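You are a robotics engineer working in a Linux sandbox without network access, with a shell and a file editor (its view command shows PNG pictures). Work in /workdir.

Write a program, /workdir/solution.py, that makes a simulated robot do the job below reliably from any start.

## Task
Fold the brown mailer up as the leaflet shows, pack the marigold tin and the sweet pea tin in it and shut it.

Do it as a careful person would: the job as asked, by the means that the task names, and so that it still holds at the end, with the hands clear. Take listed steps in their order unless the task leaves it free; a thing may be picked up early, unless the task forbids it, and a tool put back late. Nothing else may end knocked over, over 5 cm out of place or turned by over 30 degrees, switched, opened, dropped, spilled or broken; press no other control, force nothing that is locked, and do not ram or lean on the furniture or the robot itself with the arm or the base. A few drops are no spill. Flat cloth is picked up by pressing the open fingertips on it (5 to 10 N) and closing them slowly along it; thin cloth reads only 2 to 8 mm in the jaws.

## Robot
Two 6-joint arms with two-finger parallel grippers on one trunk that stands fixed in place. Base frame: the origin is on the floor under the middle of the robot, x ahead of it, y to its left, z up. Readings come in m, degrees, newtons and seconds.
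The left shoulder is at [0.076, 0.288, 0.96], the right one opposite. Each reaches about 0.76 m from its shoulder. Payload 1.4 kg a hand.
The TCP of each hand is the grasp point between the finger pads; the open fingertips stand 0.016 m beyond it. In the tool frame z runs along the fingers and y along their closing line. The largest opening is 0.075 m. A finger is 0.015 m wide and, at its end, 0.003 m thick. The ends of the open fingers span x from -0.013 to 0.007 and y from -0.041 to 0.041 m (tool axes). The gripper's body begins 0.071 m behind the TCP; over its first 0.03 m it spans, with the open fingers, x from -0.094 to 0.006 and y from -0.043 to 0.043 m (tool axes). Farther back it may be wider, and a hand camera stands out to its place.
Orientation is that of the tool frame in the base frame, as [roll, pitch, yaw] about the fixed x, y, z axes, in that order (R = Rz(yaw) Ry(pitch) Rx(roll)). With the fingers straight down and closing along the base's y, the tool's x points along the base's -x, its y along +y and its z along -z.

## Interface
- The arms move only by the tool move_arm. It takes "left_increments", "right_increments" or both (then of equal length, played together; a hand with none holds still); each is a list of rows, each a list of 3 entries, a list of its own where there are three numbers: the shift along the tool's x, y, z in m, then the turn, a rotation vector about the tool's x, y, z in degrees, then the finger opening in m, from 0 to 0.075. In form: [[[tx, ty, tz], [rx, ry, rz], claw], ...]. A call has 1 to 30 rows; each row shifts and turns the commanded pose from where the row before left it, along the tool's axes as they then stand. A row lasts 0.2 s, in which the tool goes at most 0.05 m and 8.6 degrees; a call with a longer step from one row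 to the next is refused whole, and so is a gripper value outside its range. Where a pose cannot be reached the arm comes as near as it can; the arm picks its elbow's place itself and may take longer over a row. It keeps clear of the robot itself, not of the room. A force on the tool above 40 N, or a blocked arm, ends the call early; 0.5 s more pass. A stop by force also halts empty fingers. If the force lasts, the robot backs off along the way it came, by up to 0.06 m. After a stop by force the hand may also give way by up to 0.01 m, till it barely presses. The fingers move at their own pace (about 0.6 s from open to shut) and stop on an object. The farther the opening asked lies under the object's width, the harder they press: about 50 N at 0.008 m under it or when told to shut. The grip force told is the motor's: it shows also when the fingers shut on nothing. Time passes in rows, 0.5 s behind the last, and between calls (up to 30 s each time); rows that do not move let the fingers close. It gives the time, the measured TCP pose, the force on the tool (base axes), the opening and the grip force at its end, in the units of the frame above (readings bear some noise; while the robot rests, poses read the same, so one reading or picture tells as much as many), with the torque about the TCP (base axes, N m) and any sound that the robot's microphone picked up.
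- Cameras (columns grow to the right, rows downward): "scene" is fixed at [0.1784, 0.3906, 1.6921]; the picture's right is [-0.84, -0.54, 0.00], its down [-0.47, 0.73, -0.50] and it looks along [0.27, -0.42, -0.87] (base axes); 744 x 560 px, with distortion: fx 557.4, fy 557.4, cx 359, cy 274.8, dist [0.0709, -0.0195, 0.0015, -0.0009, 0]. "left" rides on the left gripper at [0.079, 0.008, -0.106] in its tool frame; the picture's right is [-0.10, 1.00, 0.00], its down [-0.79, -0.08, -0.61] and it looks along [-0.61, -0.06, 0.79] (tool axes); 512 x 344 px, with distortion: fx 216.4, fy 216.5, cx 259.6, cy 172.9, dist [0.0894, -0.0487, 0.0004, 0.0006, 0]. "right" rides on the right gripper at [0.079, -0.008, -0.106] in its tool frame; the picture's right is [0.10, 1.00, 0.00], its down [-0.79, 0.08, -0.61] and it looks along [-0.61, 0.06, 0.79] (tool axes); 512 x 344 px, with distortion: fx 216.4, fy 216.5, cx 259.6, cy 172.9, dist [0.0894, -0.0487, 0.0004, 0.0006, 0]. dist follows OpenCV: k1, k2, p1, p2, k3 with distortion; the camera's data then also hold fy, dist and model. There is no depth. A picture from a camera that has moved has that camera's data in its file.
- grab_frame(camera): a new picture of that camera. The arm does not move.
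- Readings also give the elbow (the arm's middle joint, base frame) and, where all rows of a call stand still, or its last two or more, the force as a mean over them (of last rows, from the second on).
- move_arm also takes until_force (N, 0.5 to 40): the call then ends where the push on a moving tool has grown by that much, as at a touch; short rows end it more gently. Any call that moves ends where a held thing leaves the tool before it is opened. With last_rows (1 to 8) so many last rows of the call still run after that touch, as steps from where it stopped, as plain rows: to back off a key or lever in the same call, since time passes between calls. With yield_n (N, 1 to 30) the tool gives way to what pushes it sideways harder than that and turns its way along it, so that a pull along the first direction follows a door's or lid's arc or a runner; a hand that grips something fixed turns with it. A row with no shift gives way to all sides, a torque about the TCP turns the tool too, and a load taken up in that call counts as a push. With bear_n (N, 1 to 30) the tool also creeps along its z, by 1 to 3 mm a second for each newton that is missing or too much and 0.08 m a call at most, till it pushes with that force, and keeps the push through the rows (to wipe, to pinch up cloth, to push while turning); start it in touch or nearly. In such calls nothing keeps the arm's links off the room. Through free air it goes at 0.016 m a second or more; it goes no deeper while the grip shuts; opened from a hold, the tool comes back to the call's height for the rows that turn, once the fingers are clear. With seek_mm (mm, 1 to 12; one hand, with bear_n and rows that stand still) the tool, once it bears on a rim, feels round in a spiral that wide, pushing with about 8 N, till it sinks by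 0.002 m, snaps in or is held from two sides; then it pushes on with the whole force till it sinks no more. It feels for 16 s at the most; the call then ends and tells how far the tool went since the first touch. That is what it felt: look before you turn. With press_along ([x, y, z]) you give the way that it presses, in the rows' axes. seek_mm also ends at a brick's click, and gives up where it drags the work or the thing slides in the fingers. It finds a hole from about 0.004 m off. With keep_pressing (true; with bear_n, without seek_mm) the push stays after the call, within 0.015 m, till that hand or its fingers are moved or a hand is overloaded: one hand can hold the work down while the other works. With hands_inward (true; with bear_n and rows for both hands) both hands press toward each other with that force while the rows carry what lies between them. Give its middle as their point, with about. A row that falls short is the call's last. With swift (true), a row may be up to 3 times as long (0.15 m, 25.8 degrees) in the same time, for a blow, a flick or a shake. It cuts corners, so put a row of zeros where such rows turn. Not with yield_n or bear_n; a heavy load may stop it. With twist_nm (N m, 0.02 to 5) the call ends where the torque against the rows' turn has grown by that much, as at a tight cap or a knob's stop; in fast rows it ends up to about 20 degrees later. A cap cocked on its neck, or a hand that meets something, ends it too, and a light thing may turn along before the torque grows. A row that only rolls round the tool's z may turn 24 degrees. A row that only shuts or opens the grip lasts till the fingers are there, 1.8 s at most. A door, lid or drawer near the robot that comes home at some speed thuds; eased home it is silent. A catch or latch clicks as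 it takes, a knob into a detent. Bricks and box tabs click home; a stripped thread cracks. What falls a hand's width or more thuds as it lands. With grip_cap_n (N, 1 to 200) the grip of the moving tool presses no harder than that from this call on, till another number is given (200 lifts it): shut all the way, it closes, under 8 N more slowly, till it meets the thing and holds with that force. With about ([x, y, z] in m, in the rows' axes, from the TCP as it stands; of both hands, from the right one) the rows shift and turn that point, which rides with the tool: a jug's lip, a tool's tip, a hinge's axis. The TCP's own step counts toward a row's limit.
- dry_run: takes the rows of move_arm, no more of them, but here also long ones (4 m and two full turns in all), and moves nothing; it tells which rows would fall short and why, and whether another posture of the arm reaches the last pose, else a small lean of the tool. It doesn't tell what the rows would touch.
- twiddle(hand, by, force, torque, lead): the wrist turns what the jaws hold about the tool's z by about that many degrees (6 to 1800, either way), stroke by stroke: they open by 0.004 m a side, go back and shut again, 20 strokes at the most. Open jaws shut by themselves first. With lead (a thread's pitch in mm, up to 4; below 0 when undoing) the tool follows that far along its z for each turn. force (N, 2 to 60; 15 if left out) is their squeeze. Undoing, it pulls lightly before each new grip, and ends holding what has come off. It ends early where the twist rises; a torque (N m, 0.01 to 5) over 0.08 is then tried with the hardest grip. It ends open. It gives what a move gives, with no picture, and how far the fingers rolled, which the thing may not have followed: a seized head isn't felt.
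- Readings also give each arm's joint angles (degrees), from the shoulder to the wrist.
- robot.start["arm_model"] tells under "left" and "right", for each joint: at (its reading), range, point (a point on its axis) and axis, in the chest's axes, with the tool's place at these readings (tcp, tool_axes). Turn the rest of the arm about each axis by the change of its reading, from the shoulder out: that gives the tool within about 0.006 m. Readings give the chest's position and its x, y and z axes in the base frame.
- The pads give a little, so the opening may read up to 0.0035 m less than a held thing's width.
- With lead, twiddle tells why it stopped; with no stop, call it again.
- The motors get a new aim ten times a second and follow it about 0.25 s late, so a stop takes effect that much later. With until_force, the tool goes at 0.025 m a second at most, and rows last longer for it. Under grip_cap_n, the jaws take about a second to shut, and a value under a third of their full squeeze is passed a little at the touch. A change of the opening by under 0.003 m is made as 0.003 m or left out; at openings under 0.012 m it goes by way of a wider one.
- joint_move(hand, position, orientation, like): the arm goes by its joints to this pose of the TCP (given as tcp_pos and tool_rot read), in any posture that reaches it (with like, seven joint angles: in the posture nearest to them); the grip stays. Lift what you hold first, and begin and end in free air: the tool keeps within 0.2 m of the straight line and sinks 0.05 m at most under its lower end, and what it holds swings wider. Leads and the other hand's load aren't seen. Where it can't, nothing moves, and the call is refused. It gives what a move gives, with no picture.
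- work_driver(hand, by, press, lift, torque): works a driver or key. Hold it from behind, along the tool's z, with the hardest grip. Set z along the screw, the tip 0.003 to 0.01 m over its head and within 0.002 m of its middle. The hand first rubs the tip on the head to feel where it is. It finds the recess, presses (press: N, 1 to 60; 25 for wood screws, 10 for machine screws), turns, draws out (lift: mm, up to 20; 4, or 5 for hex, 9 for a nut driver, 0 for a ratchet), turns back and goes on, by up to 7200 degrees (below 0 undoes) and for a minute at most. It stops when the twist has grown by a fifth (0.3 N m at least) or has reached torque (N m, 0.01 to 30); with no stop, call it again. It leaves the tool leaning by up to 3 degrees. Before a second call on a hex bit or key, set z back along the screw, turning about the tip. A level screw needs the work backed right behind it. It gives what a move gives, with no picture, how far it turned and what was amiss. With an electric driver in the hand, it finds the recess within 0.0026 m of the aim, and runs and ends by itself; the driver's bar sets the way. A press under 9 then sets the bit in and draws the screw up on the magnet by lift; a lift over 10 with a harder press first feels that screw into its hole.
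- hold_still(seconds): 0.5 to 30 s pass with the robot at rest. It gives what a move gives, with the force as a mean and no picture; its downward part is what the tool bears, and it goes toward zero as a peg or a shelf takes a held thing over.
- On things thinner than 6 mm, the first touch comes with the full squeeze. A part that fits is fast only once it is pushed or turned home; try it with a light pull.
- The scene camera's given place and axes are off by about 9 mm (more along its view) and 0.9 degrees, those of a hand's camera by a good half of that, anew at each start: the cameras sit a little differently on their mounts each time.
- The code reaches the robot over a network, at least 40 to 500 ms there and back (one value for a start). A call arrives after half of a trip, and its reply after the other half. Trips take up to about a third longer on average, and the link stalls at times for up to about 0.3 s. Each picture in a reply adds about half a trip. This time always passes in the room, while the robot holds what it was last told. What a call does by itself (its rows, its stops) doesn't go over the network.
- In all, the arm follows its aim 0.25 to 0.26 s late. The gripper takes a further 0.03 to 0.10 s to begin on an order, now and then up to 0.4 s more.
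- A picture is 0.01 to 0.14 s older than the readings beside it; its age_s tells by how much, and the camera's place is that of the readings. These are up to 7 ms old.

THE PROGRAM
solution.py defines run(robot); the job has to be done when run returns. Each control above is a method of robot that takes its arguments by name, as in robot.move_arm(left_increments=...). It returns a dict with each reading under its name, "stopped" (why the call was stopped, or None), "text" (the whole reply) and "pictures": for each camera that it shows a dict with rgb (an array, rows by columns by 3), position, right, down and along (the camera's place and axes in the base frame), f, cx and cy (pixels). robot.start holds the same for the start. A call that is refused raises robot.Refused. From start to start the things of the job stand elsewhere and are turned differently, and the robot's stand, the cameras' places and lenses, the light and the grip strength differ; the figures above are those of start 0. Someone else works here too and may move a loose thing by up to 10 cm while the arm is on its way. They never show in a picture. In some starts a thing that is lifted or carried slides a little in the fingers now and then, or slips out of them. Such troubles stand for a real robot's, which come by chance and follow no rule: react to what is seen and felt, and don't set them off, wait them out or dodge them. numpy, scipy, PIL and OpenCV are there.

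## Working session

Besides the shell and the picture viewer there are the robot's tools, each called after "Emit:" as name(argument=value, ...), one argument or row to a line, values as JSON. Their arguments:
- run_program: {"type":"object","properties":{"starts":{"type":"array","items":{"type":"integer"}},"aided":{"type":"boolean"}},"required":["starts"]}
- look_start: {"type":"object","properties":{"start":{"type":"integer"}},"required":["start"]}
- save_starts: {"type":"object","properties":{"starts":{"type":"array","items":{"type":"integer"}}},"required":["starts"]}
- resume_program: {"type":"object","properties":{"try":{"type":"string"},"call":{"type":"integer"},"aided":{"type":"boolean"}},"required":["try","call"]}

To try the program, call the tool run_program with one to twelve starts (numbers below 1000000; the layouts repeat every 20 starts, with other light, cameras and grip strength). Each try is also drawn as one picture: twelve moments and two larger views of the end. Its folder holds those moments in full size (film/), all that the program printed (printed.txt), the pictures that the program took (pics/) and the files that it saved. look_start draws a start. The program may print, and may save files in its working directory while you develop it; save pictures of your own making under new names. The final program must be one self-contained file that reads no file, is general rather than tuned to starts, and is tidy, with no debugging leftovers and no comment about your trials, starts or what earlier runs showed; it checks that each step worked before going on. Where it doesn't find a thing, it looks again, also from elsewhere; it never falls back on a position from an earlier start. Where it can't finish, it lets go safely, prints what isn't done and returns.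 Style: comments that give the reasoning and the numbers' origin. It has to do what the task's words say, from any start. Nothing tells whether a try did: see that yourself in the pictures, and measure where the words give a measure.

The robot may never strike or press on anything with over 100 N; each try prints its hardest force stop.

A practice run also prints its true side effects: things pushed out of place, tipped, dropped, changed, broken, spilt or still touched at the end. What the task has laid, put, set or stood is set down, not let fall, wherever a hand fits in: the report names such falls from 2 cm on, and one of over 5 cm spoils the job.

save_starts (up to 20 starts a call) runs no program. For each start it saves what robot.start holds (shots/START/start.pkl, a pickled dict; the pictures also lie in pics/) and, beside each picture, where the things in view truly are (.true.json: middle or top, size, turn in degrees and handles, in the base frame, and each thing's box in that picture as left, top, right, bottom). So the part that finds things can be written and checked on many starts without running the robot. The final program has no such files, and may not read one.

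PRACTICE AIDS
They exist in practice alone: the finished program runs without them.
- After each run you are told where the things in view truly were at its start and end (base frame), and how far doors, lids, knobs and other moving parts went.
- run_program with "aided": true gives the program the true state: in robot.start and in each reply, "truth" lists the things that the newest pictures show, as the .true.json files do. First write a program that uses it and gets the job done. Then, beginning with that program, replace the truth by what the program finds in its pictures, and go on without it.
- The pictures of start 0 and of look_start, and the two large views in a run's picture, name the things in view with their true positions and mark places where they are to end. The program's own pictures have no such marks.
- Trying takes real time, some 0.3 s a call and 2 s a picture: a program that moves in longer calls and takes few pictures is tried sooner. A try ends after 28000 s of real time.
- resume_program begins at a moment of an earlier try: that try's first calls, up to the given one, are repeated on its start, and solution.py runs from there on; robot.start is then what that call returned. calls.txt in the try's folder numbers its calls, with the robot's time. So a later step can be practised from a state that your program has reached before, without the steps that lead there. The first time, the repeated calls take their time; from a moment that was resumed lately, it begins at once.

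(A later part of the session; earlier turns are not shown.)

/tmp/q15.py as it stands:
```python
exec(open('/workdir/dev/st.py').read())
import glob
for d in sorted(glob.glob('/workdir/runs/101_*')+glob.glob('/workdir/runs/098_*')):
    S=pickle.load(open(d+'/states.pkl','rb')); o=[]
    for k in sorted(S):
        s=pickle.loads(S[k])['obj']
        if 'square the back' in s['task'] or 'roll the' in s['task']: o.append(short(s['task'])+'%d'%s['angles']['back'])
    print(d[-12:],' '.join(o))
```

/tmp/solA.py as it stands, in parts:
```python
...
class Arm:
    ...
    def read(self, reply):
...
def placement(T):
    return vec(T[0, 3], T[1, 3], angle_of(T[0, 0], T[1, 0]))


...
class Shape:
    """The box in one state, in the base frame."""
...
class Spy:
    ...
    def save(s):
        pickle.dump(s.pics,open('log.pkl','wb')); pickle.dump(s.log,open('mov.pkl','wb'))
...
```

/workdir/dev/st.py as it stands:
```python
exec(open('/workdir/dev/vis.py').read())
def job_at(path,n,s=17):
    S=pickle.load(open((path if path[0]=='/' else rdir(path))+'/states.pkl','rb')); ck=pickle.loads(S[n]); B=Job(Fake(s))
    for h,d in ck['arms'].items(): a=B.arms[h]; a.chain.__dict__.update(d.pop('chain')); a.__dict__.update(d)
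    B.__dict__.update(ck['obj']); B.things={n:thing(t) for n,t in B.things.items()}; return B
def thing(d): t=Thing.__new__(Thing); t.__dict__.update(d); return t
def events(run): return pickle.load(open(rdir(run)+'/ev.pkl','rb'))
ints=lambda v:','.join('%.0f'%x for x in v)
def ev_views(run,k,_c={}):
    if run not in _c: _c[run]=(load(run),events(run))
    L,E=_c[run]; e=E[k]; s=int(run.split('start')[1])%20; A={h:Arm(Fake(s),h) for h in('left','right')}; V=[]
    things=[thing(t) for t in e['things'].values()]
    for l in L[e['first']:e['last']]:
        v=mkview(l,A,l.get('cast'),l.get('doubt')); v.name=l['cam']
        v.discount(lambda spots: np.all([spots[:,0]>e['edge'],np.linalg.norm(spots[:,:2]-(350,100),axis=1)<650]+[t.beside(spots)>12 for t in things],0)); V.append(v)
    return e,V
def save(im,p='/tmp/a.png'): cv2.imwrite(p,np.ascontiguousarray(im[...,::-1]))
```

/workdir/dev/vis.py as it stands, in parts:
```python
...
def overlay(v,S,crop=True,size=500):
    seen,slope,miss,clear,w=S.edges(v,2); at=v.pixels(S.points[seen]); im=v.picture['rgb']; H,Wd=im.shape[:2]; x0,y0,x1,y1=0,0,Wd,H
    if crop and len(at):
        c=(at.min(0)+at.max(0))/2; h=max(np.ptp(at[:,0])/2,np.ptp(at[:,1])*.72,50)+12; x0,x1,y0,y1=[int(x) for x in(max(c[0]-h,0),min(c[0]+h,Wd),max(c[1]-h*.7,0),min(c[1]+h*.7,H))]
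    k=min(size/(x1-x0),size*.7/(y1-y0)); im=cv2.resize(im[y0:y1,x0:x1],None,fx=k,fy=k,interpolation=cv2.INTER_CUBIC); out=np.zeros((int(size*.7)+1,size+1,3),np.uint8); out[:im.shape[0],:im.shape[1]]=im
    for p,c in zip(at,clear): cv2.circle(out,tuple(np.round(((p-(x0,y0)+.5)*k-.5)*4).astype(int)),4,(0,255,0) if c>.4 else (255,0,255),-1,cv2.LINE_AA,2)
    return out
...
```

```bash
cd /workdir; for s in 133 135 136 138 145 146 149 159; do echo "== $s"; cat runs/103_start$s/out.txt | cut -c1-160; grep -E "!|~|slid[0-9]{2}.* slid| sl | ll | pmt| pspt" runs/103_start$s/story.txt | cut -c1-230; done; python3 /tmp/q15.py >/dev/null
```

```text
== 133
120 prif ;to 300,90,0 ;l 24 ;6 0.94 slid110 ;to 300,90,0 ;l 12 ;9 0.93 slid13 ;l 0 ;11 0.94 ri=10
759 frw ;to 350,180,-75 ;l 20~12 ;76 0.79 ;r 65~12 ;79 0.79 rw=101
835 pmt ;to 325,60,135 ;l 10 ;84 0.75 ;r 9 ;tin 344,-216 ;tin -31,-3 ;87 0.81
885 pspt ;r 0 ;tin 410,-156 ;tin 410,-156 ;tin 33,-2 ;90 0.80
926 ll ;l 10 ;92 0.84 l=26
940 sl ;l 0 ;95 0.90 l=92 t=85 rw=92 lw=83
== 135
101 prif ;to 475,240,150 ;l 12 ;4 0.97 slid91 ;to 475,240,150 ;l 0 ;7 0.97 slid13 ;l 0 ;9 0.97 ri=9
718 frw ;to 375,30,75 ;l 0~5 ;73 0.83 ;l 55~5 ;76 0.83 rw=15
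762 frw ;l 55~5 ;79 0.81 rw=99
816 pmt ;r 0 ;tin 440,-170 ;tin -35,3 ;85 0.75
852 pspt ;to 400,30,135 ;l 0 ;87 0.75 ;r 0 ;tin 521,-202 ;tin 30,0 ;90 0.81
902 ll ;l 20 ;92 0.79 l=27
916 sl ;l 10 ;95 0.85 l=92 t=85 rw=92 lw=92
== 136
191 rbw ;to 400,120,15 ;l 0 ;12 0.92* slid155 ;to 400,120,15 ;l 0 ;aim 14 0.45/121 4 ;15 0.92 slid69 ;to 400,120,15 ;l 0 ;18 0.92 slid30 ;l 10 ;21 0.84 b=86 l=-15 rbe=-37 lbe=-37
769 frw ;to 325,120,-75 ;l 0~5 ;79 0.74 ;r 55~5 ;82 0.71 rw=99
839 pmt ;to 350,60,150 ;r 40 ;87 0.77 ;r 0 ;tin 472,-156 ;tin -28,-4 ;90 0.80
895 pspt ;r 0 ;tin 379,-168 ;tin 37,-3 ;93 0.79
931 ll ;l 20 ;95 0.73 l=29
945 sl ;l 10 ;98 0.86 l=90 t=133 rw=95 lw=92
== 138
Could not pack the marigold tin: the right arm stopped: stopped in row 6 (right hand): the held thing left the tool; the commanded pose is now the measured one.
187 rbw ;to 350,150,15 ;l 0 ;13 0.96 slid62 ;to 350,150,15 ;l 0 ;16 0.94 slid33 ;to 350,150,15 ;l 0 ;19 0.95 slid19 ;l 0 ;22 0.85 b=94 l=-15 rbe=-42 lbe=-43
762 frw ;to 350,90,-75 ;l 0~5 ;80 0.79 ;r 65~5 ;83 0.77 rw=15
807 frw ;r 65~5 ;86 0.79 rw=100
864 pmt ;r 27 ;tin 356,-150 ;! the right arm stopped: stopped in row 6 (right hand): the held thing left the tool;the commanded pose is now  ['pack', 'come', 'travel'] ;91 0.78 ;tin 370,-125 ;tin 365,-124
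893 pmt ;r 27 ;tin 366,-124 ;tin -42,8 ;94 0.74
928 pspt ;r 27 ;tin 427,-203 ;tin 40,6 ;97 0.77
961 ll ;to 300,120,135 ;r 10 ;99 0.76 ;l 20 ;101 0.87 l=28
992 sl ;l 10 ;aim 103 0.85/154 9 ;104 0.85 l=89 t=87 lw=92
== 145
235 rbw ;to 325,90,0 ;l 12 ;17 0.93 slid42 ;to 325,90,0 ;l 0 ;20 0.93 slid21 ;l 10 ;23 0.86 b=86 l=-14 rbe=-37 lbe=-36
844 frw ;to 350,60,90 ;l 0~5 ;89 0.78 ;l 65~5 ;92 0.79 rw=97
910 pmt ;r 0 ;tin 467,-185 ;tin -30,-3 ;98 0.79
945 pspt ;to 350,60,135 ;l 0 ;100 0.81 ;r 0 ;tin 409,-110 ;tin 33,-1 ;103 0.82
997 ll ;l 10 ;105 0.84 l=25
1011 sl ;l 10 ;108 0.83 l=89 t=87 rw=92
== 146
167 ptf ;to 425,210,165 ;l 0 ;11 0.91 slid27 ;to 425,210,165 ;l 0 ;14 0.89 slid39 ;l 6 ;16 0.87 t=12
309 rfw ;to 450,180,-45 ;r 50 ;27 0.82 ;to 450,180,-45 ;l 0 ;30 0.89 ;to 450,180,-45 ;l 24 ;33 0.89 b=85 slid16 ;to 450,180,-45 ;l 50 ;35 0.87 ;r 10 ;38 0.76 f=32 slid21
783 frw ;to 400,30,75 ;l 10~5 ;84 0.81 ;to 400,30,75 ;l 20~5 ;86 0.84 ;to 400,30,75 ;r 10~5 ;88 0.79 ;l 50~5 ;91 0.79 rw=98
879 pmt ;r 0 ;tin 469,-144 ;tin -34,-2 ;97 0.79
911 pspt ;to 425,0,30 ;r 10 ;99 0.84 ;r 27 ;tin 546,-94 ;tin 39,3 ;102 0.82
962 ll ;r 20 ;104 0.86 l=23
976 sl ;r 20 ;107 0.84 l=89 t=89 rw=92 lw=92
== 149
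744 frw ;to 350,90,-75 ;r 0~5 ;78 0.84 ;r 65~5 ;81 0.82 rw=99
815 pmt ;r 27 ;tin 432,-238 ;tin -40,11 ;87 0.78
849 pspt ;r 27 ;tin 356,-179 ;tin 41,10 ;90 0.79
886 ll ;l 30 ;92 0.86 l=30
899 sl ;r 40 ;95 0.85 l=92 t=85
== 159
Could not roll the right flap in: the right arm stopped: row 4 (row 4: the arm would meet the other arm; short by 0.003 m and 0.0 degrees).
130 pff ;to 475,240,165 ;l 0 ;6 0.94 slid22 ;to 475,240,165 ;l 0 ;9 0.94 slid43 ;l 6 ;11 0.93 f=14
196 ptf ;to 475,90,15 ;l 24 ;14 0.95 slid84 ;to 475,90,15 ;l 0 ;17 0.97 slid13 ;to 475,90,15 ;l 0 ;20 0.97 slid27 ;to 475,90,15 ;l 24 ;23 0.90 slid44 ;l 0 ;25 0.94 t=15
812 rrfi ;to 450,90,-120 ;r 20 ;87 0.77 ;r 24 ;! the right arm stopped: row 4 (row 4: the arm would meet the other arm;short by 0.003 m and 0.0 degrees) ['roll_flap', 'play', 'move'] ;90 0.78 rfe=88 rt=41 ri=26
956 frw ;to 475,180,-165 ;l 0~5 ;104 0.79 ;r 75~5 ;107 0.81 rw=98
1044 pmt ;to 450,90,-60 ;r 30 ;114 0.79 ;r 27 ;tin 547,-180 ;tin -40,11 ;117 0.77
1095 pspt ;r 27 ;tin 548,-85 ;tin 37,-1 ;120 0.75
1131 ll ;to 450,90,-180 ;l 0 ;122 0.73 ;to 450,90,-180 ;l 0 ;124 0.73 ;l 40 ;126 0.80 l=28
1175 sl ;l 20 ;129 0.84 l=90 t=84
```

```bash
cd /workdir; ls runs/103_start133/film; python3 - <<'E'
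from PIL import Image
import glob
ims=[]
for s in (133,135,136,138,145,146,149,159):
    im=Image.open(f'runs/103_start{s}/film.png'); print(im.size)
E
```

```text
00_0s.png
01_110s.png
02_275s.png
03_589s.png
04_794s.png
05_1064s.png
06_1325s.png
07_1525s.png
08_1722s.png
09_2004s.png
10_2288s.png
11_2483s.png
(1280, 1000)
(1280, 1000)
(1280, 1000)
(1280, 1000)
(1280, 1000)
(1280, 1000)
(1280, 1000)
(1280, 1000)
```

```bash
cd /workdir; python3 - <<'E'
from PIL import Image,ImageDraw
W=Image.new('RGB',(1600,1000))
for i,s in enumerate((133,135,136,138,145,146,149,159)):
    im=Image.open(f'runs/103_start{s}/film.png').crop((0,600,1280,1000)).resize((800,250)); ImageDraw.Draw(im).text((5,235),str(s),fill='red'); W.paste(im,(800*(i%2),250*(i//2)))
W.save('/tmp/a.png')
E
```

```text
(no output)
```

View /tmp/a.png

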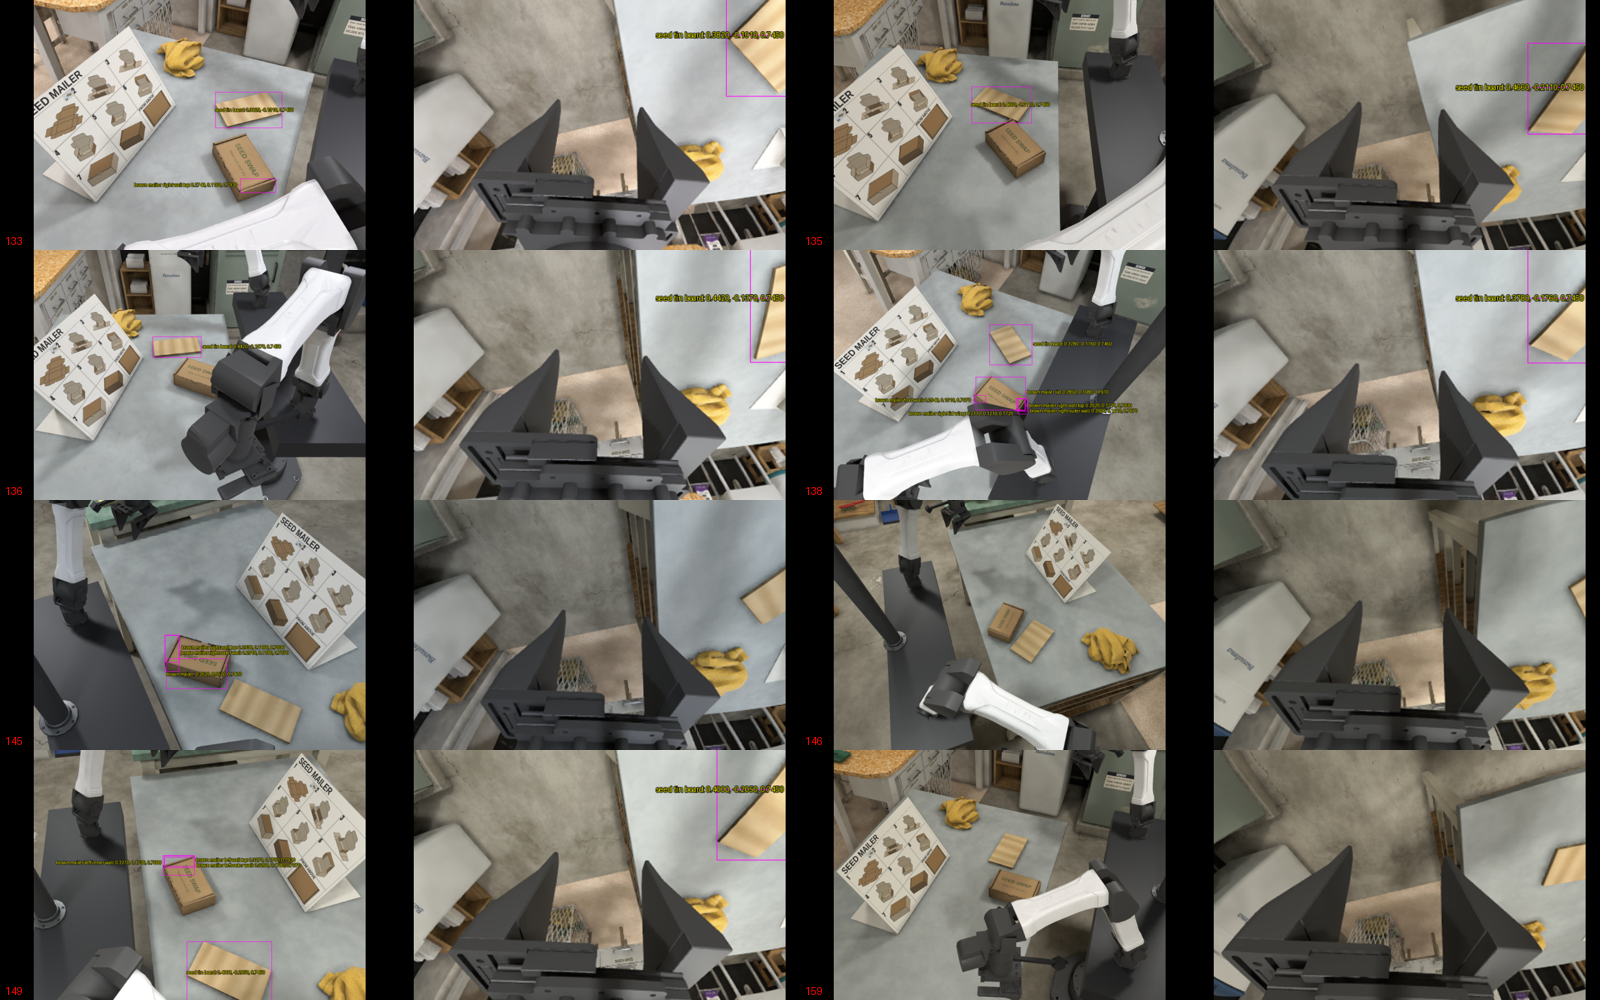

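```bash
cd /workdir; cp -r src /tmp/src103; grep -E "^(603|633|648) " runs/101_start135/calls.txt; python3 ck.py 101_start135 633 | tail -1 | cut -c1-200; cat > src/t4.py <<'E'
def setup(B):
    B.tried['square the back wall']+=[placement(B.box)]*3
    B.stop=lambda task: "wing" in task.name or B.robot.n>633+330
E
./mk.sh y_ck.py z1.py t4.py; grep -n "def restore" -A8 src/x_dev.py | cut -c1-250; grep -n "'CK' in globals" -A1 src/z1.py | cut -c200-600
```

```text
603 1844.8 s grab_frame
633 1931.0 s grab_frame
648 1973.6 s grab_frame
/workdir/runs/101_start135
36:def restore(robot):
37-    ck=pickle.loads(zlib.decompress(base64.b64decode(CK))); R=Spy(robot); R.n=ck['n']; R.truth={**ck['truth'],**R.truth}
38-    for h,d in ck['arms'].items():
39-        a=Arm.__new__(Arm); a.__dict__.update(d); a.robot=R; a.refused=getattr(a,'refused',[]); a.push=np.r_[a.push,0,0,0][:6]; a.chain=Chain.__new__(Chain); a.chain.__dict__.update(d['chain']); R.arms[h]=a
40-    R.arms['left'].partner=R.arms['right']; R.arms['right'].partner=R.arms['left']
41-    return R,ck['obj']
42-def snap(R,cam,tag=''):
43-    R.tag=tag; return R.grab_frame(camera=cam)['pictures'][cam]

t) for n,t in d['things'].items()}; B.casts={k:v if isinstance(v,list) else [v]*5 for k,v in B.casts.items()}; B.charts={}; B.tasks=[]; B.list_tasks(); B.survey=lambda:None
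```

Emit:
resume_program(
  try="101_start135",
  call=633,
)

```text
start 135: the program ran to its end; ended at 2754 s after 184 calls; force stops 0; side effects: none; picture: runs/104_start135/film.png
truly, at the start (base frame, m): brown mailer middle [0.392, 0.082, 0.741], turned -122.0 degrees; marigold tin middle [0.423, -0.194, 0.764], turned -116.0 degrees; brown mailer inside top [0.395, 0.08, 0.742], turned -122.0 degrees; sweet pea tin middle [0.508, -0.228, 0.764], turned -108.0 degrees; brown mailer front wall middle [0.325, 0.125, 0.741], turned to 0.0 degrees (shut 90.0, open 0.0); brown mailer right front ear middle [0.269, 0.034, 0.741], turned to -0.0 degrees (shut 90.0, open 0.0); brown mailer right outer wall middle [0.332, -0.012, 0.741], turned to -0.0 degrees (shut 90.0, open 0.0); brown mailer left front ear middle [0.383, 0.214, 0.741], turned to -0.0 degrees (shut 90.0, open 0.0); brown mailer right wall top middle [0.317, -0.036, 0.741], turned to 0.0 degrees (shut 90.0, open 0.0); brown mailer left outer wall middle [0.452, 0.177, 0.741], turned to -0.0 degrees (shut 90.0, open 0.0); brown mailer back wall middle [0.459, 0.04, 0.741], turned to -0.0 degrees (shut 90.0, open 0.0); brown mailer right inner wall middle [0.302, -0.06, 0.741], turned to 0.0 degrees (shut 90.0, open 0.0); brown mailer right back ear middle [0.401, -0.049, 0.741], turned to 0.0 degrees (shut 90.0, open 0.0); brown mailer left wall top middle [0.467, 0.201, 0.741], turned to 0.0 degrees (shut 90.0, open 0.0); brown mailer left back ear middle [0.515, 0.131, 0.741], turned to 0.0 degrees (shut 90.0, open 0.0); brown mailer left inner wall middle [0.482, 0.224, 0.741], turned to 0.0 degrees (shut 90.0, open 0.0)
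truly, at the end (base frame, m): brown mailer middle [0.371, 0.076, 0.785], turned -126.0 degrees; marigold tin middle [0.423, -0.194, 0.764], turned -116.0 degrees; brown mailer inside top [0.373, 0.074, 0.782], turned -126.0 degrees; sweet pea tin middle [0.508, -0.228, 0.764], turned -108.0 degrees; brown mailer left front ear middle [0.423, 0.142, 0.825], turned to 89.4 degrees (shut 90.0, open 0.0); brown mailer left outer wall middle [0.445, 0.149, 0.797], turned to 50.6 degrees (shut 90.0, open 0.0); brown mailer left wall top middle [0.47, 0.151, 0.809], turned to 37.8 degrees (shut 90.0, open 0.0); brown mailer left inner wall middle [0.465, 0.126, 0.816], turned to 66.2 degrees (shut 90.0, open 0.0); seed tin board middle [0.466, -0.211, 0.745], turned -112.0 degrees; brown mailer front wall middle [0.364, 0.081, 0.844], turned to 88.7 degrees (shut 90.0, open 0.0)
truly, parts that move: brown mailer front wall turns from 90 (shut) to 0 (open) degrees: 0 at the start, 0 to 163 on the way, 88.7 at the end; brown mailer right front ear turns from 90 (shut) to 0 (open) degrees: -0 at the start, -72.2 to 160.1 on the way, 80.1 at the end; brown mailer right outer wall turns from 90 (shut) to 0 (open) degrees: -0 at the start, -0.1 to 1.9 on the way, 0.8 at the end; brown mailer left front ear turns from 90 (shut) to 0 (open) degrees: -0 at the start, -72.2 to 166.3 on the way, 89.4 at the end; brown mailer right wall top turns from 90 (shut) to 0 (open) degrees: 0 at the start, 0 to 1.3 on the way, 0.3 at the end; brown mailer left outer wall turns from 90 (shut) to 0 (open) degrees: -0 at the start, -0.1 to 90.5 on the way, 50.6 at the end; brown mailer back wall turns from 90 (shut) to 0 (open) degrees: -0 at the start, -0.1 to 162 on the way, 63.6 at the end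; brown mailer right inner wall turns from 90 (shut) to 0 (open) degrees: 0 at the start, -0.4 to 8.2 on the way, 8.2 at the end
STOP the pictures do not show how the box stands 817 calls, cpu 420 again: {'prif': 2, 'rbw': 2, 'frbei': 2, 'sbw': 4, 'rlfi': 2} help 0
```

```bash
cd /workdir; cut -c1-420 runs/104_start135/story.txt; cut -c1-200 runs/104_start135/out.txt
```

```text
633 rlf ;to 375,60,-105 ;l 0 ;1 0.81 rw=1 ;l 18 ;4 0.82 b=65 lo=46 lt=12 li=15
674 rlfi ;l 18 ;7 0.81 f=85 rbe=76 rfe=81 lo=50 lt=38 li=68
707 sfw ;l 0 ;9 0.82 f=89 rfe=85 lt=29 li=78
722 rlfi ;l 18 ;aim 11 0.19/232 60 ;! the box is not where it was ['begin', 'begin', 'aim_at_box'] ;12 0.14** ;13 0.13** ;14 0.13** ;15 0.14**
STOP the pictures do not show how the box stands
Could not roll the left flap in: the box is not where it was.
Looking again: the pictures do not show how the box stands.
Looking again: the pictures do not show how the box stands.
Looking again: the pictures do not show how the box stands.
```

View /workdir/runs/104_start135/film.png

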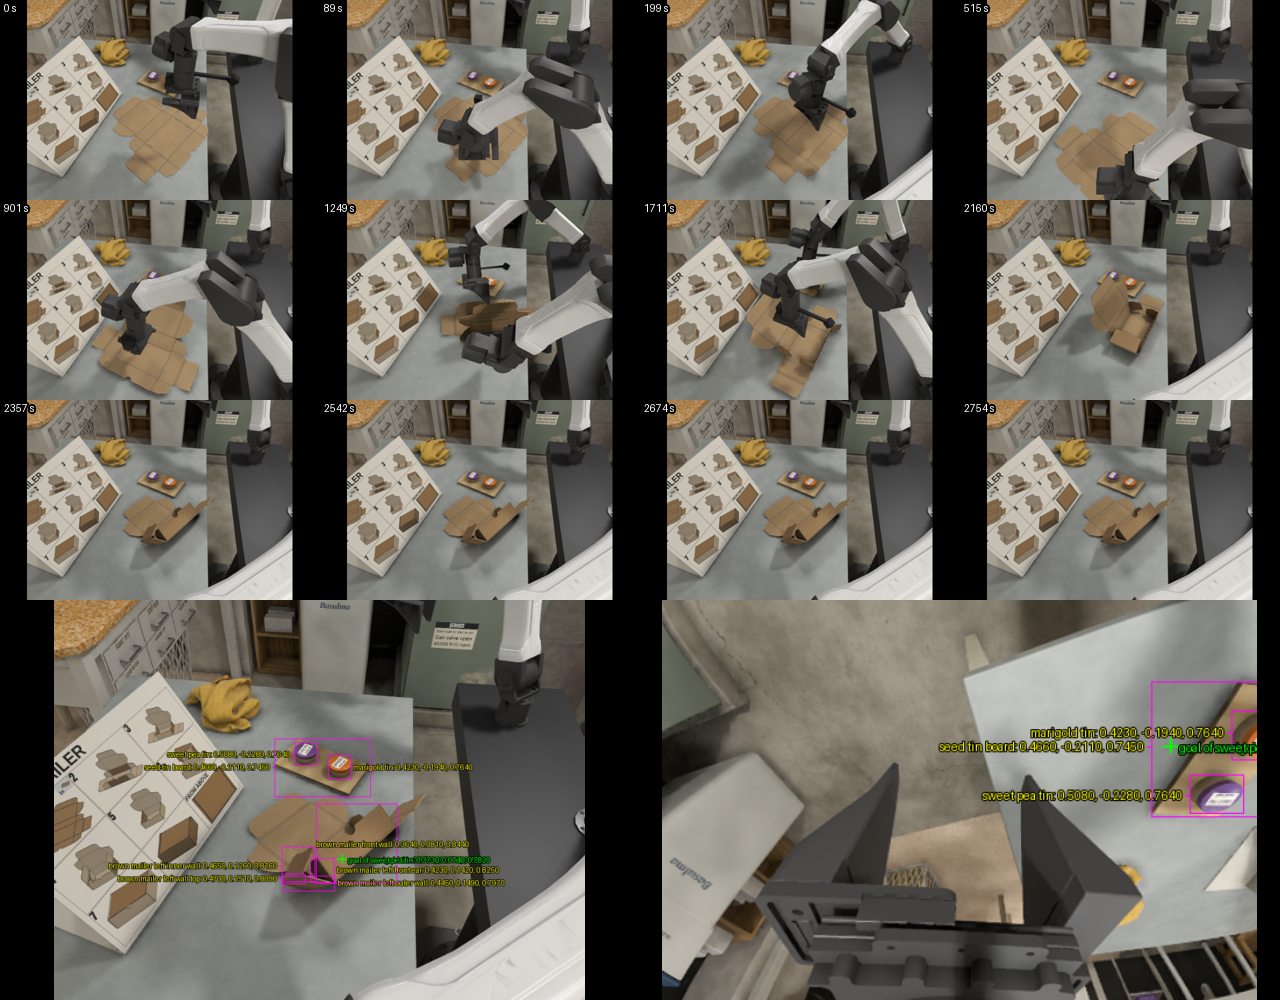

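```bash
cd /workdir; cat /tmp/q7.py | cut -c1-250; python3 /tmp/q7.py 104_start135 5 6 10 11; sed -n '720,745p' runs/104_start135/calls.txt | tr '\n' ';'; wc -l runs/104_start135/calls.txt
```

```text
exec(open('/workdir/dev/st.py').read())
import sys
run=sys.argv[1]; rows=[]
for k in sys.argv[2:]:
    e,V=ev_views(run,int(k)); S=Shape(*e['got']); rows.append(np.hstack([overlay(v,S) for v in V[:3]]))
save(np.vstack(rows))
720 2207.2 s grab_frame;721 2211.3 s move_arm;722 2211.7 s grab_frame;723 2225.3 s move_arm;724 2225.8 s grab_frame;725 2227.6 s move_arm;726 2228.9 s move_arm;727 2230.5 s hold_still;728 2235.8 s move_arm;729 2240.1 s move_arm;730 2240.5 s grab_frame;731 2241.1 s grab_frame;732 2251.6 s move_arm;733 2254.6 s move_arm;734 2261.7 s move_arm;735 2262.1 s grab_frame;736 2268.9 s move_arm;737 2272.5 s move_arm;738 2272.9 s grab_frame;739 2277.7 s move_arm;740 2278.2 s grab_frame;741 2286.1 s move_arm;742 2286.4 s grab_frame;743 2291.8 s move_arm;744 2297.4 s move_arm;745 2297.8 s grab_frame;817 runs/104_start135/calls.txtTraceback (most recent call last):
  File "/tmp/q7.py", line 6, in <module>
    save(np.vstack(rows))
         ~~~~~~~~~^^^^^^
    return _nx.concatenate(arrs, 0, dtype=dtype, casting=casting)
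           ~~~~~~~~~~~~~~~^^^^^^^^^^^^^^^^^^^^^^^^^^^^^^^^^^^^^^^
ValueError: all the input array dimensions except for the concatenation axis must match exactly, but along dimension 1, the array at index 0 has size 501 and the array at index 3 has size 1002
```

View /tmp/a.png

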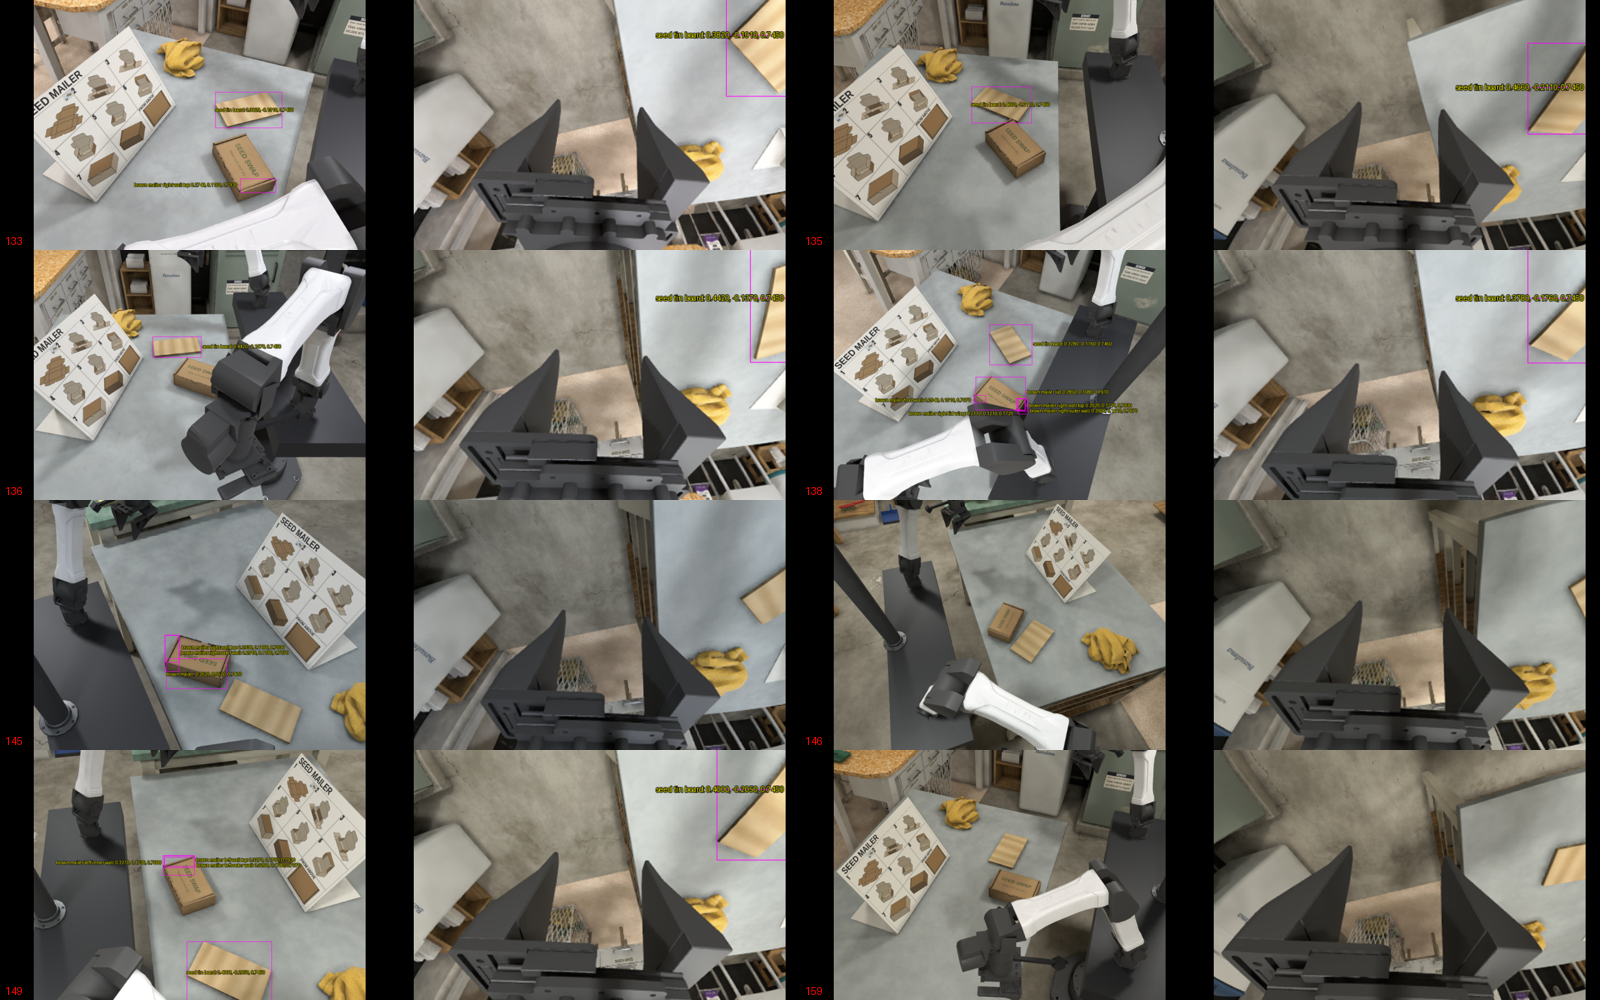

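```bash
cd /workdir; python3 - <<'E'
exec(open('/workdir/dev/st.py').read())
ims=[]
for k in (5,6,10,11):
    e,V=ev_views('104_start135',k); S=Shape(*e['got']); ims+= [overlay(v,S) for v in V[:2]]
ims+= [ims[0]*0]*(6-len(ims))
save(np.vstack([np.hstack(ims[:3]),np.hstack(ims[3:6])]))
E
python3 /tmp/q5.py 104_start135:674 2>&1 | cut -c1-200 | head -40
```

```text
104_start135 674 roll the left flap in box 377,66,-106 seen-box -0,-0,-2 after -6,2,1 {'f': 88, 'b': 65, 'l': -12, 't': 14, 'rbe': 81, 'rfe': 84, 'ri': 10, 'rw': 0, 'lbe': 89, 'lfe': 90, 'lo': 46, 'lt
   683 l tips -152,-20,65 -192,-20,42 lag -1,0,-1 F 1,-4,2 grip 0 
   684 l tips -60,-22,50 -106,-22,51 lag 6,2,-2 F -2,-2,6 grip 0 
   685 l tips -51,-22,17 -88,-22,17 lag 1,2,-1 F 1,-1,3 grip 0 
   686 l tips -79,-24,25 -86,-24,25 lag -1,4,4 F 2,1,-3 grip 2 
   687 l tips -80,-24,25 -86,-24,25 lag -0,4,3 F 1,1,-3 grip 8 
   689 l tips -80,-26,20 -87,-26,20 lag 0,6,7 F 0,-2,7 grip 6 
   690 l tips -80,-28,16 -87,-28,16 lag 1,8,6 F 0,-1,11 grip 8 
   691 l tips -80,-25,19 -86,-25,19 lag -0,5,5 F 0,2,-4 grip 6 
   692 l tips -67,-23,23 -97,-23,22 lag -2,3,1 F 1,2,-2 grip 1 
   693 l tips -66,-22,75 -96,-22,75 lag -2,2,1 F -1,-0,-3 grip 0 
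   694 r tips 102,27,22 72,27,21 lag -4,2,10 F -4,1,-3 grip 0 
   695 r tips 104,27,64 74,27,63 lag -6,2,15 F 0,0,-2 grip 0 
   696 l tips -58,-22,77 -100,-22,76 lag -2,-0,-1 F 1,2,-2 grip 0 
   697 l tips -61,-48,146 -103,-48,145 lag 0,3,1 F -1,-0,-2 grip 0 
   698 r tips 107,29,63 65,28,62 lag 3,-1,1 F 7,-2,2 grip 0 
   699 r tips 112,-16,112 71,-17,109 lag -4,0,14 F 1,1,-2 grip 0 
```

View /tmp/a.png

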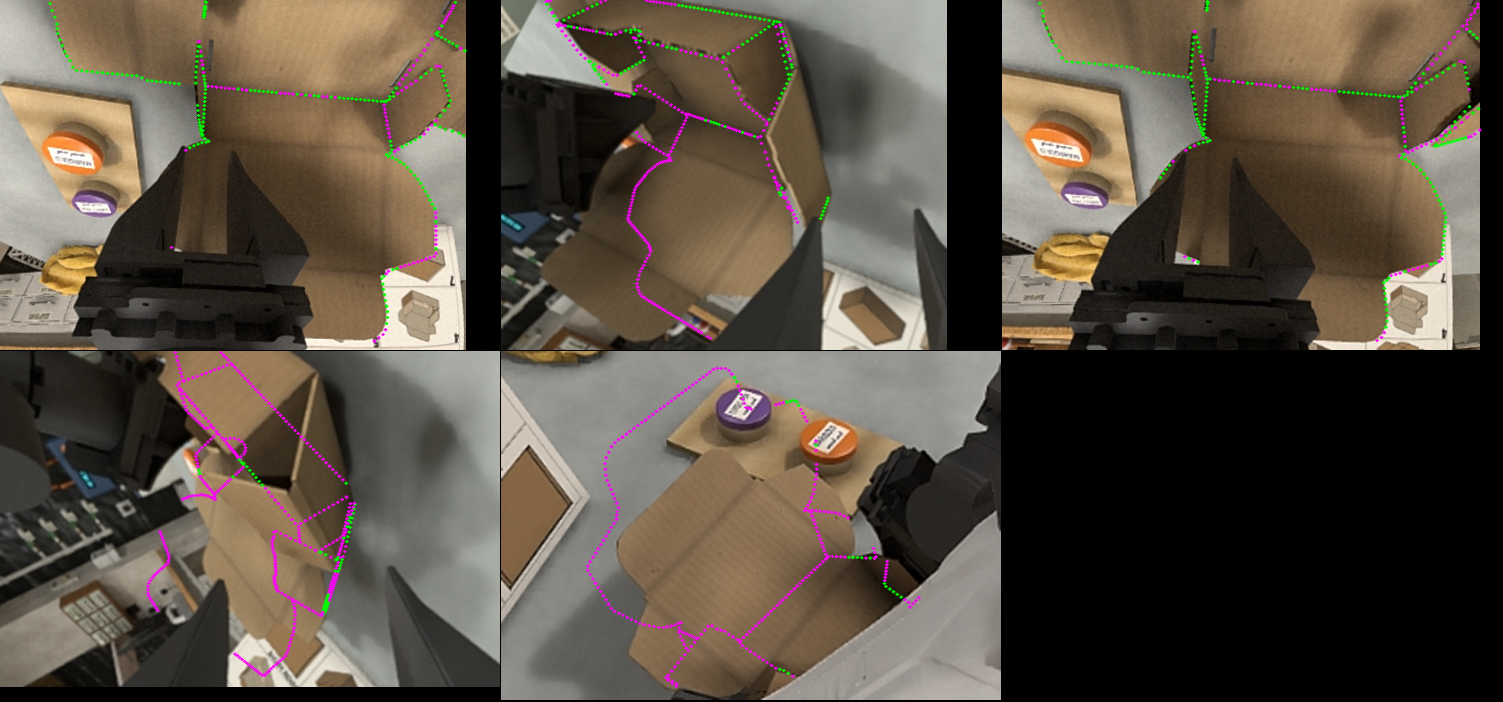

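```bash
cd /workdir; cat /tmp/q5.py | cut -c1-330
```

```text
exec(open('/workdir/dev/st.py').read())
import sys
def trace(run,n,count=30):
    s=int(run.split('start')[1])%20; B=job_at(run,n,s); E=events(run); M=movs(run)
    S=sorted(pickle.load(open(rdir(run)+'/states.pkl','rb'))); nxt=min([k for k in S if k>n]+[10**6])
    aims=[e for e in E if e['kind']=='aim' and n<=e['n']<nxt]; a=aims[-1]; box=a['seen'] if a['seen'] is not None else a['got'][0]
    ins=[e for e in E if e['kind']=='inspect' and a['n']<=e['n']<nxt][0]
    print(run,n,B.task,'box',ints(placement(box)),'seen-box',ints((inverse(a['got'][0])@box)[:3,3]),'after',ints(placement(inverse(a['got'][0])@ins['got'][0])),{short(k):round(v) for k,v in a['got'][1].items() if k not in B.locked})
    for m in M:
        if a['n']<m['n']<=ins['n'] and m['hand']:
            h=m['hand'][0]; arm=B.arms[h]; arm.read(m['r']); T=inverse(box)@arm.pose(); 
            tips=[apply(T,(0,sd*(arm.gap/2),16+arm.extra)) for sd in(-1,1)]; G=inverse(box)@arm.chain.forward(m['aim'][h]+arm.offset)
            print('  ',m['n'],h[0],'tips',*map(ints,tips),'lag',ints(apply(G,16*Z)-apply(T,16*Z)),'F',ints(box[:3,:3].T@arm.force),'grip %.0f'%arm.grip,(halt_in(m['r']) or '')[:60])
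if __name__=='__main__':
  for a in sys.argv[1:]:
    r,n=a.split(':'); trace(r,int(n))
```

```bash
cd /workdir; sed 's/a=aims\[-1\]/a=aims[0]/; s/<=ins\[.n.\] and/<=a["n"]+6 and/' /tmp/q5.py > /tmp/q5b.py; python3 /tmp/q5b.py 104_start135:674 104_start135:722 | cut -c1-170; for r in 101_start135 101_start130 101_start139 103_start159; do grep " sbw" runs/$r/story.txt | head -2 | cut -c1-120; python3 /tmp/q5.py $(grep " sbw" runs/$r/story.txt | head -2 | awk -v r=$r '{print r":"$1}') | awk '/^10/{c=0} c++<5' | cut -c1-170; done
```

```text
104_start135 674 roll the left flap in box 379,66,-106 seen-box 1,-0,-1 after -5,1,0 {'f': 88, 'b': 65, 'l': -12, 't': 14, 'rbe': 81, 'rfe': 84, 'ri': 10, 'rw': 0, 'lbe':
   677 r tips 96,46,43 66,46,43 lag 3,-4,-4 F 0,0,2 grip 0 
   678 r tips 93,43,38 75,43,38 lag 0,-1,1 F 4,-3,1 grip 0 
   680 r tips 86,26,29 84,26,29 lag -1,-2,-0 F 2,2,11 grip 21 
   681 l tips -173,-16,107 -213,-16,84 lag 1,-4,-3 F -1,0,0 grip 0 
104_start135 722 roll the left flap in box 379,69,-104 seen-box 1,-0,-2 after 14,42,-13 {'f': 89, 'b': 67, 'l': -13, 't': 14, 'rbe': 77, 'rfe': 85, 'ri': 10, 'rw': 4, 'lb
   725 r tips 86,53,56 56,52,57 lag 13,-12,-17 F -4,2,6 grip 0 
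   726 r tips 80,48,56 62,48,57 lag 13,-7,-17 F -1,1,5 grip 0 
   728 r tips 100,14,4 100,14,4 lag -16,10,25 F 3,2,4 grip 0 
   729 l tips -122,-20,123 -165,-21,61 lag 1,1,-0 F -0,-1,2 grip 0 
603 sbw ;to 375,30,-120 ;l 0 ;62 0.89 f=90 b=50 rw=-4 ;l 36 ;64 0.88 b=69
633 sbw ;l 36 ;66 0.86 rw=1
101_start135 603 square the back wall box 429,87,179 seen-box 0,0,1 after 1,-3,-3 {'f': 90, 'b': 50, 'l': -14, 't': 14, 'rbe': 81, 'rfe': 85, 'ri': 10, 'rw': -4, 'lbe': 8
   621 l tips 100,57,45 70,57,45 lag -1,-4,-4 F -4,6,-2 grip 0 
   622 l tips 84,54,45 81,54,45 lag 1,-1,-4 F -3,4,0 grip 0 
   624 l tips 83,25,32 82,25,32 lag 1,-1,-3 F -1,1,6 grip 24 
   625 l tips 101,26,33 71,26,33 lag -2,1,-2 F -4,0,-3 grip 0 
101_start135 633 square the back wall box 431,89,176 seen-box -0,0,-0 after 0,-1,-1 {'f': 90, 'b': 69, 'l': -14, 't': 14, 'rbe': 82, 'rfe': 84, 'ri': 10, 'rw': 0, 'lbe': 
   636 l tips 101,41,40 71,41,40 lag -2,-2,-1 F 2,-1,1 grip 0 
   637 l tips 96,40,38 77,40,38 lag -3,-0,1 F -1,1,0 grip 0 
   639 l tips 86,25,29 84,25,29 lag -1,-1,-0 F -1,3,5 grip 23 
   640 l tips 102,26,30 71,26,30 lag -2,0,1 F -1,-1,-2 grip 0 
579 sbw ;to 425,0,-75 ;l 10 ;61 0.80 f=91 l=-16 rfe=79 ;r 36 ;63 0.82 b=91
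101_start130 579 square the back wall box 299,56,-13 seen-box -0,-0,-1 after -1,1,-0 {'f': 91, 'b': 75, 'l': -16, 't': 10, 'rbe': 81, 'rfe': 79, 'ri': 11, 'rw': -4, 'lbe'
   599 r tips 102,43,44 71,43,44 lag -2,-8,-7 F -1,0,1 grip 0 
   600 r tips 90,37,37 80,37,37 lag -1,-1,-0 F -2,-4,1 grip 0 
   602 r tips 86,26,29 84,26,29 lag -1,-2,-1 F 1,3,3 grip 22 
   603 r tips 101,25,32 70,25,32 lag -2,1,-1 F -2,-5,2 grip 0 
621 sbw ;to 450,90,-105 ;l 0 ;63 0.86 f=86 b=70 ;l 48 ;65 0.83 b=85
652 sbw ;l 48 ;67 0.82
101_start139 621 square the back wall box 505,145,180 seen-box -0,0,1 after 2,-4,-1 {'f': 86, 'b': 70, 'l': 0, 't': 13, 'rbe': 87, 'rfe': 86, 'ri': 7, 'rw': 0, 'lbe': 85,
   640 l tips 99,27,40 69,27,39 lag 0,6,-1 F 2,-1,3 grip 0 
   641 l tips 84,30,37 83,30,37 lag 1,3,2 F -2,0,1 grip 53 
   643 l tips 85,14,26 83,14,26 lag -0,4,-0 F 3,2,6 grip 23 
   644 l tips 105,19,24 75,19,24 lag -6,2,5 F -0,0,-3 grip 0 
101_start139 652 square the back wall box 504,147,179 seen-box -0,0,1 after 2,-2,-1 {'f': 86, 'b': 85, 'l': -1, 't': 13, 'rbe': 87, 'rfe': 85, 'ri': 9, 'rw': -1, 'lbe': 8
   655 l tips 96,20,34 66,20,34 lag 3,3,-2 F 1,1,2 grip 0 
   656 l tips 89,20,30 77,20,30 lag 1,3,2 F 3,0,2 grip 0 
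   658 l tips 84,15,26 83,15,26 lag 1,3,-0 F 1,2,4 grip 22 
   659 l tips 105,20,23 75,20,23 lag -6,0,6 F 1,1,-4 grip 0 
595 sbw ;to 450,90,-105 ;l 0 ;62 0.82 f=90 t=21 ;l 48 ;64 0.87 b=84
626 sbw ;l 48 ;66 0.86 t=16 rbe=88 rw=-0
103_start159 595 square the back wall box 499,146,180 seen-box 0,0,1 after -1,-4,-1 {'f': 90, 'b': 69, 'l': -1, 't': 21, 'rbe': 84, 'rfe': 88, 'ri': 14, 'rw': 2, 'lbe': 8
   614 l tips 97,26,40 67,26,40 lag 2,1,-1 F 4,-2,2 grip 0 
   615 l tips 91,27,39 76,28,39 lag 0,-1,1 F 4,-2,2 grip 0 
   617 l tips 83,14,25 81,14,25 lag 2,-1,-2 F 0,1,6 grip 20 
   618 l tips 99,14,23 69,14,23 lag -0,0,4 F -0,-0,-3 grip 0 
103_start159 626 square the back wall box 499,147,179 seen-box 0,0,1 after 2,-3,-2 {'f': 90, 'b': 84, 'l': 0, 't': 18, 'rbe': 84, 'rfe': 86, 'ri': 14, 'rw': 2, 'lbe': 89,
   629 l tips 99,16,28 69,16,27 lag 0,2,3 F 0,0,2 grip 0 
   630 l tips 90,16,27 78,16,27 lag -0,2,4 F -1,1,1 grip 0 
   632 l tips 87,13,26 85,13,26 lag -2,-1,-3 F 3,1,6 grip 20 
   633 l tips 96,15,25 67,15,25 lag 2,-0,2 F -0,0,-3 grip 0 
```

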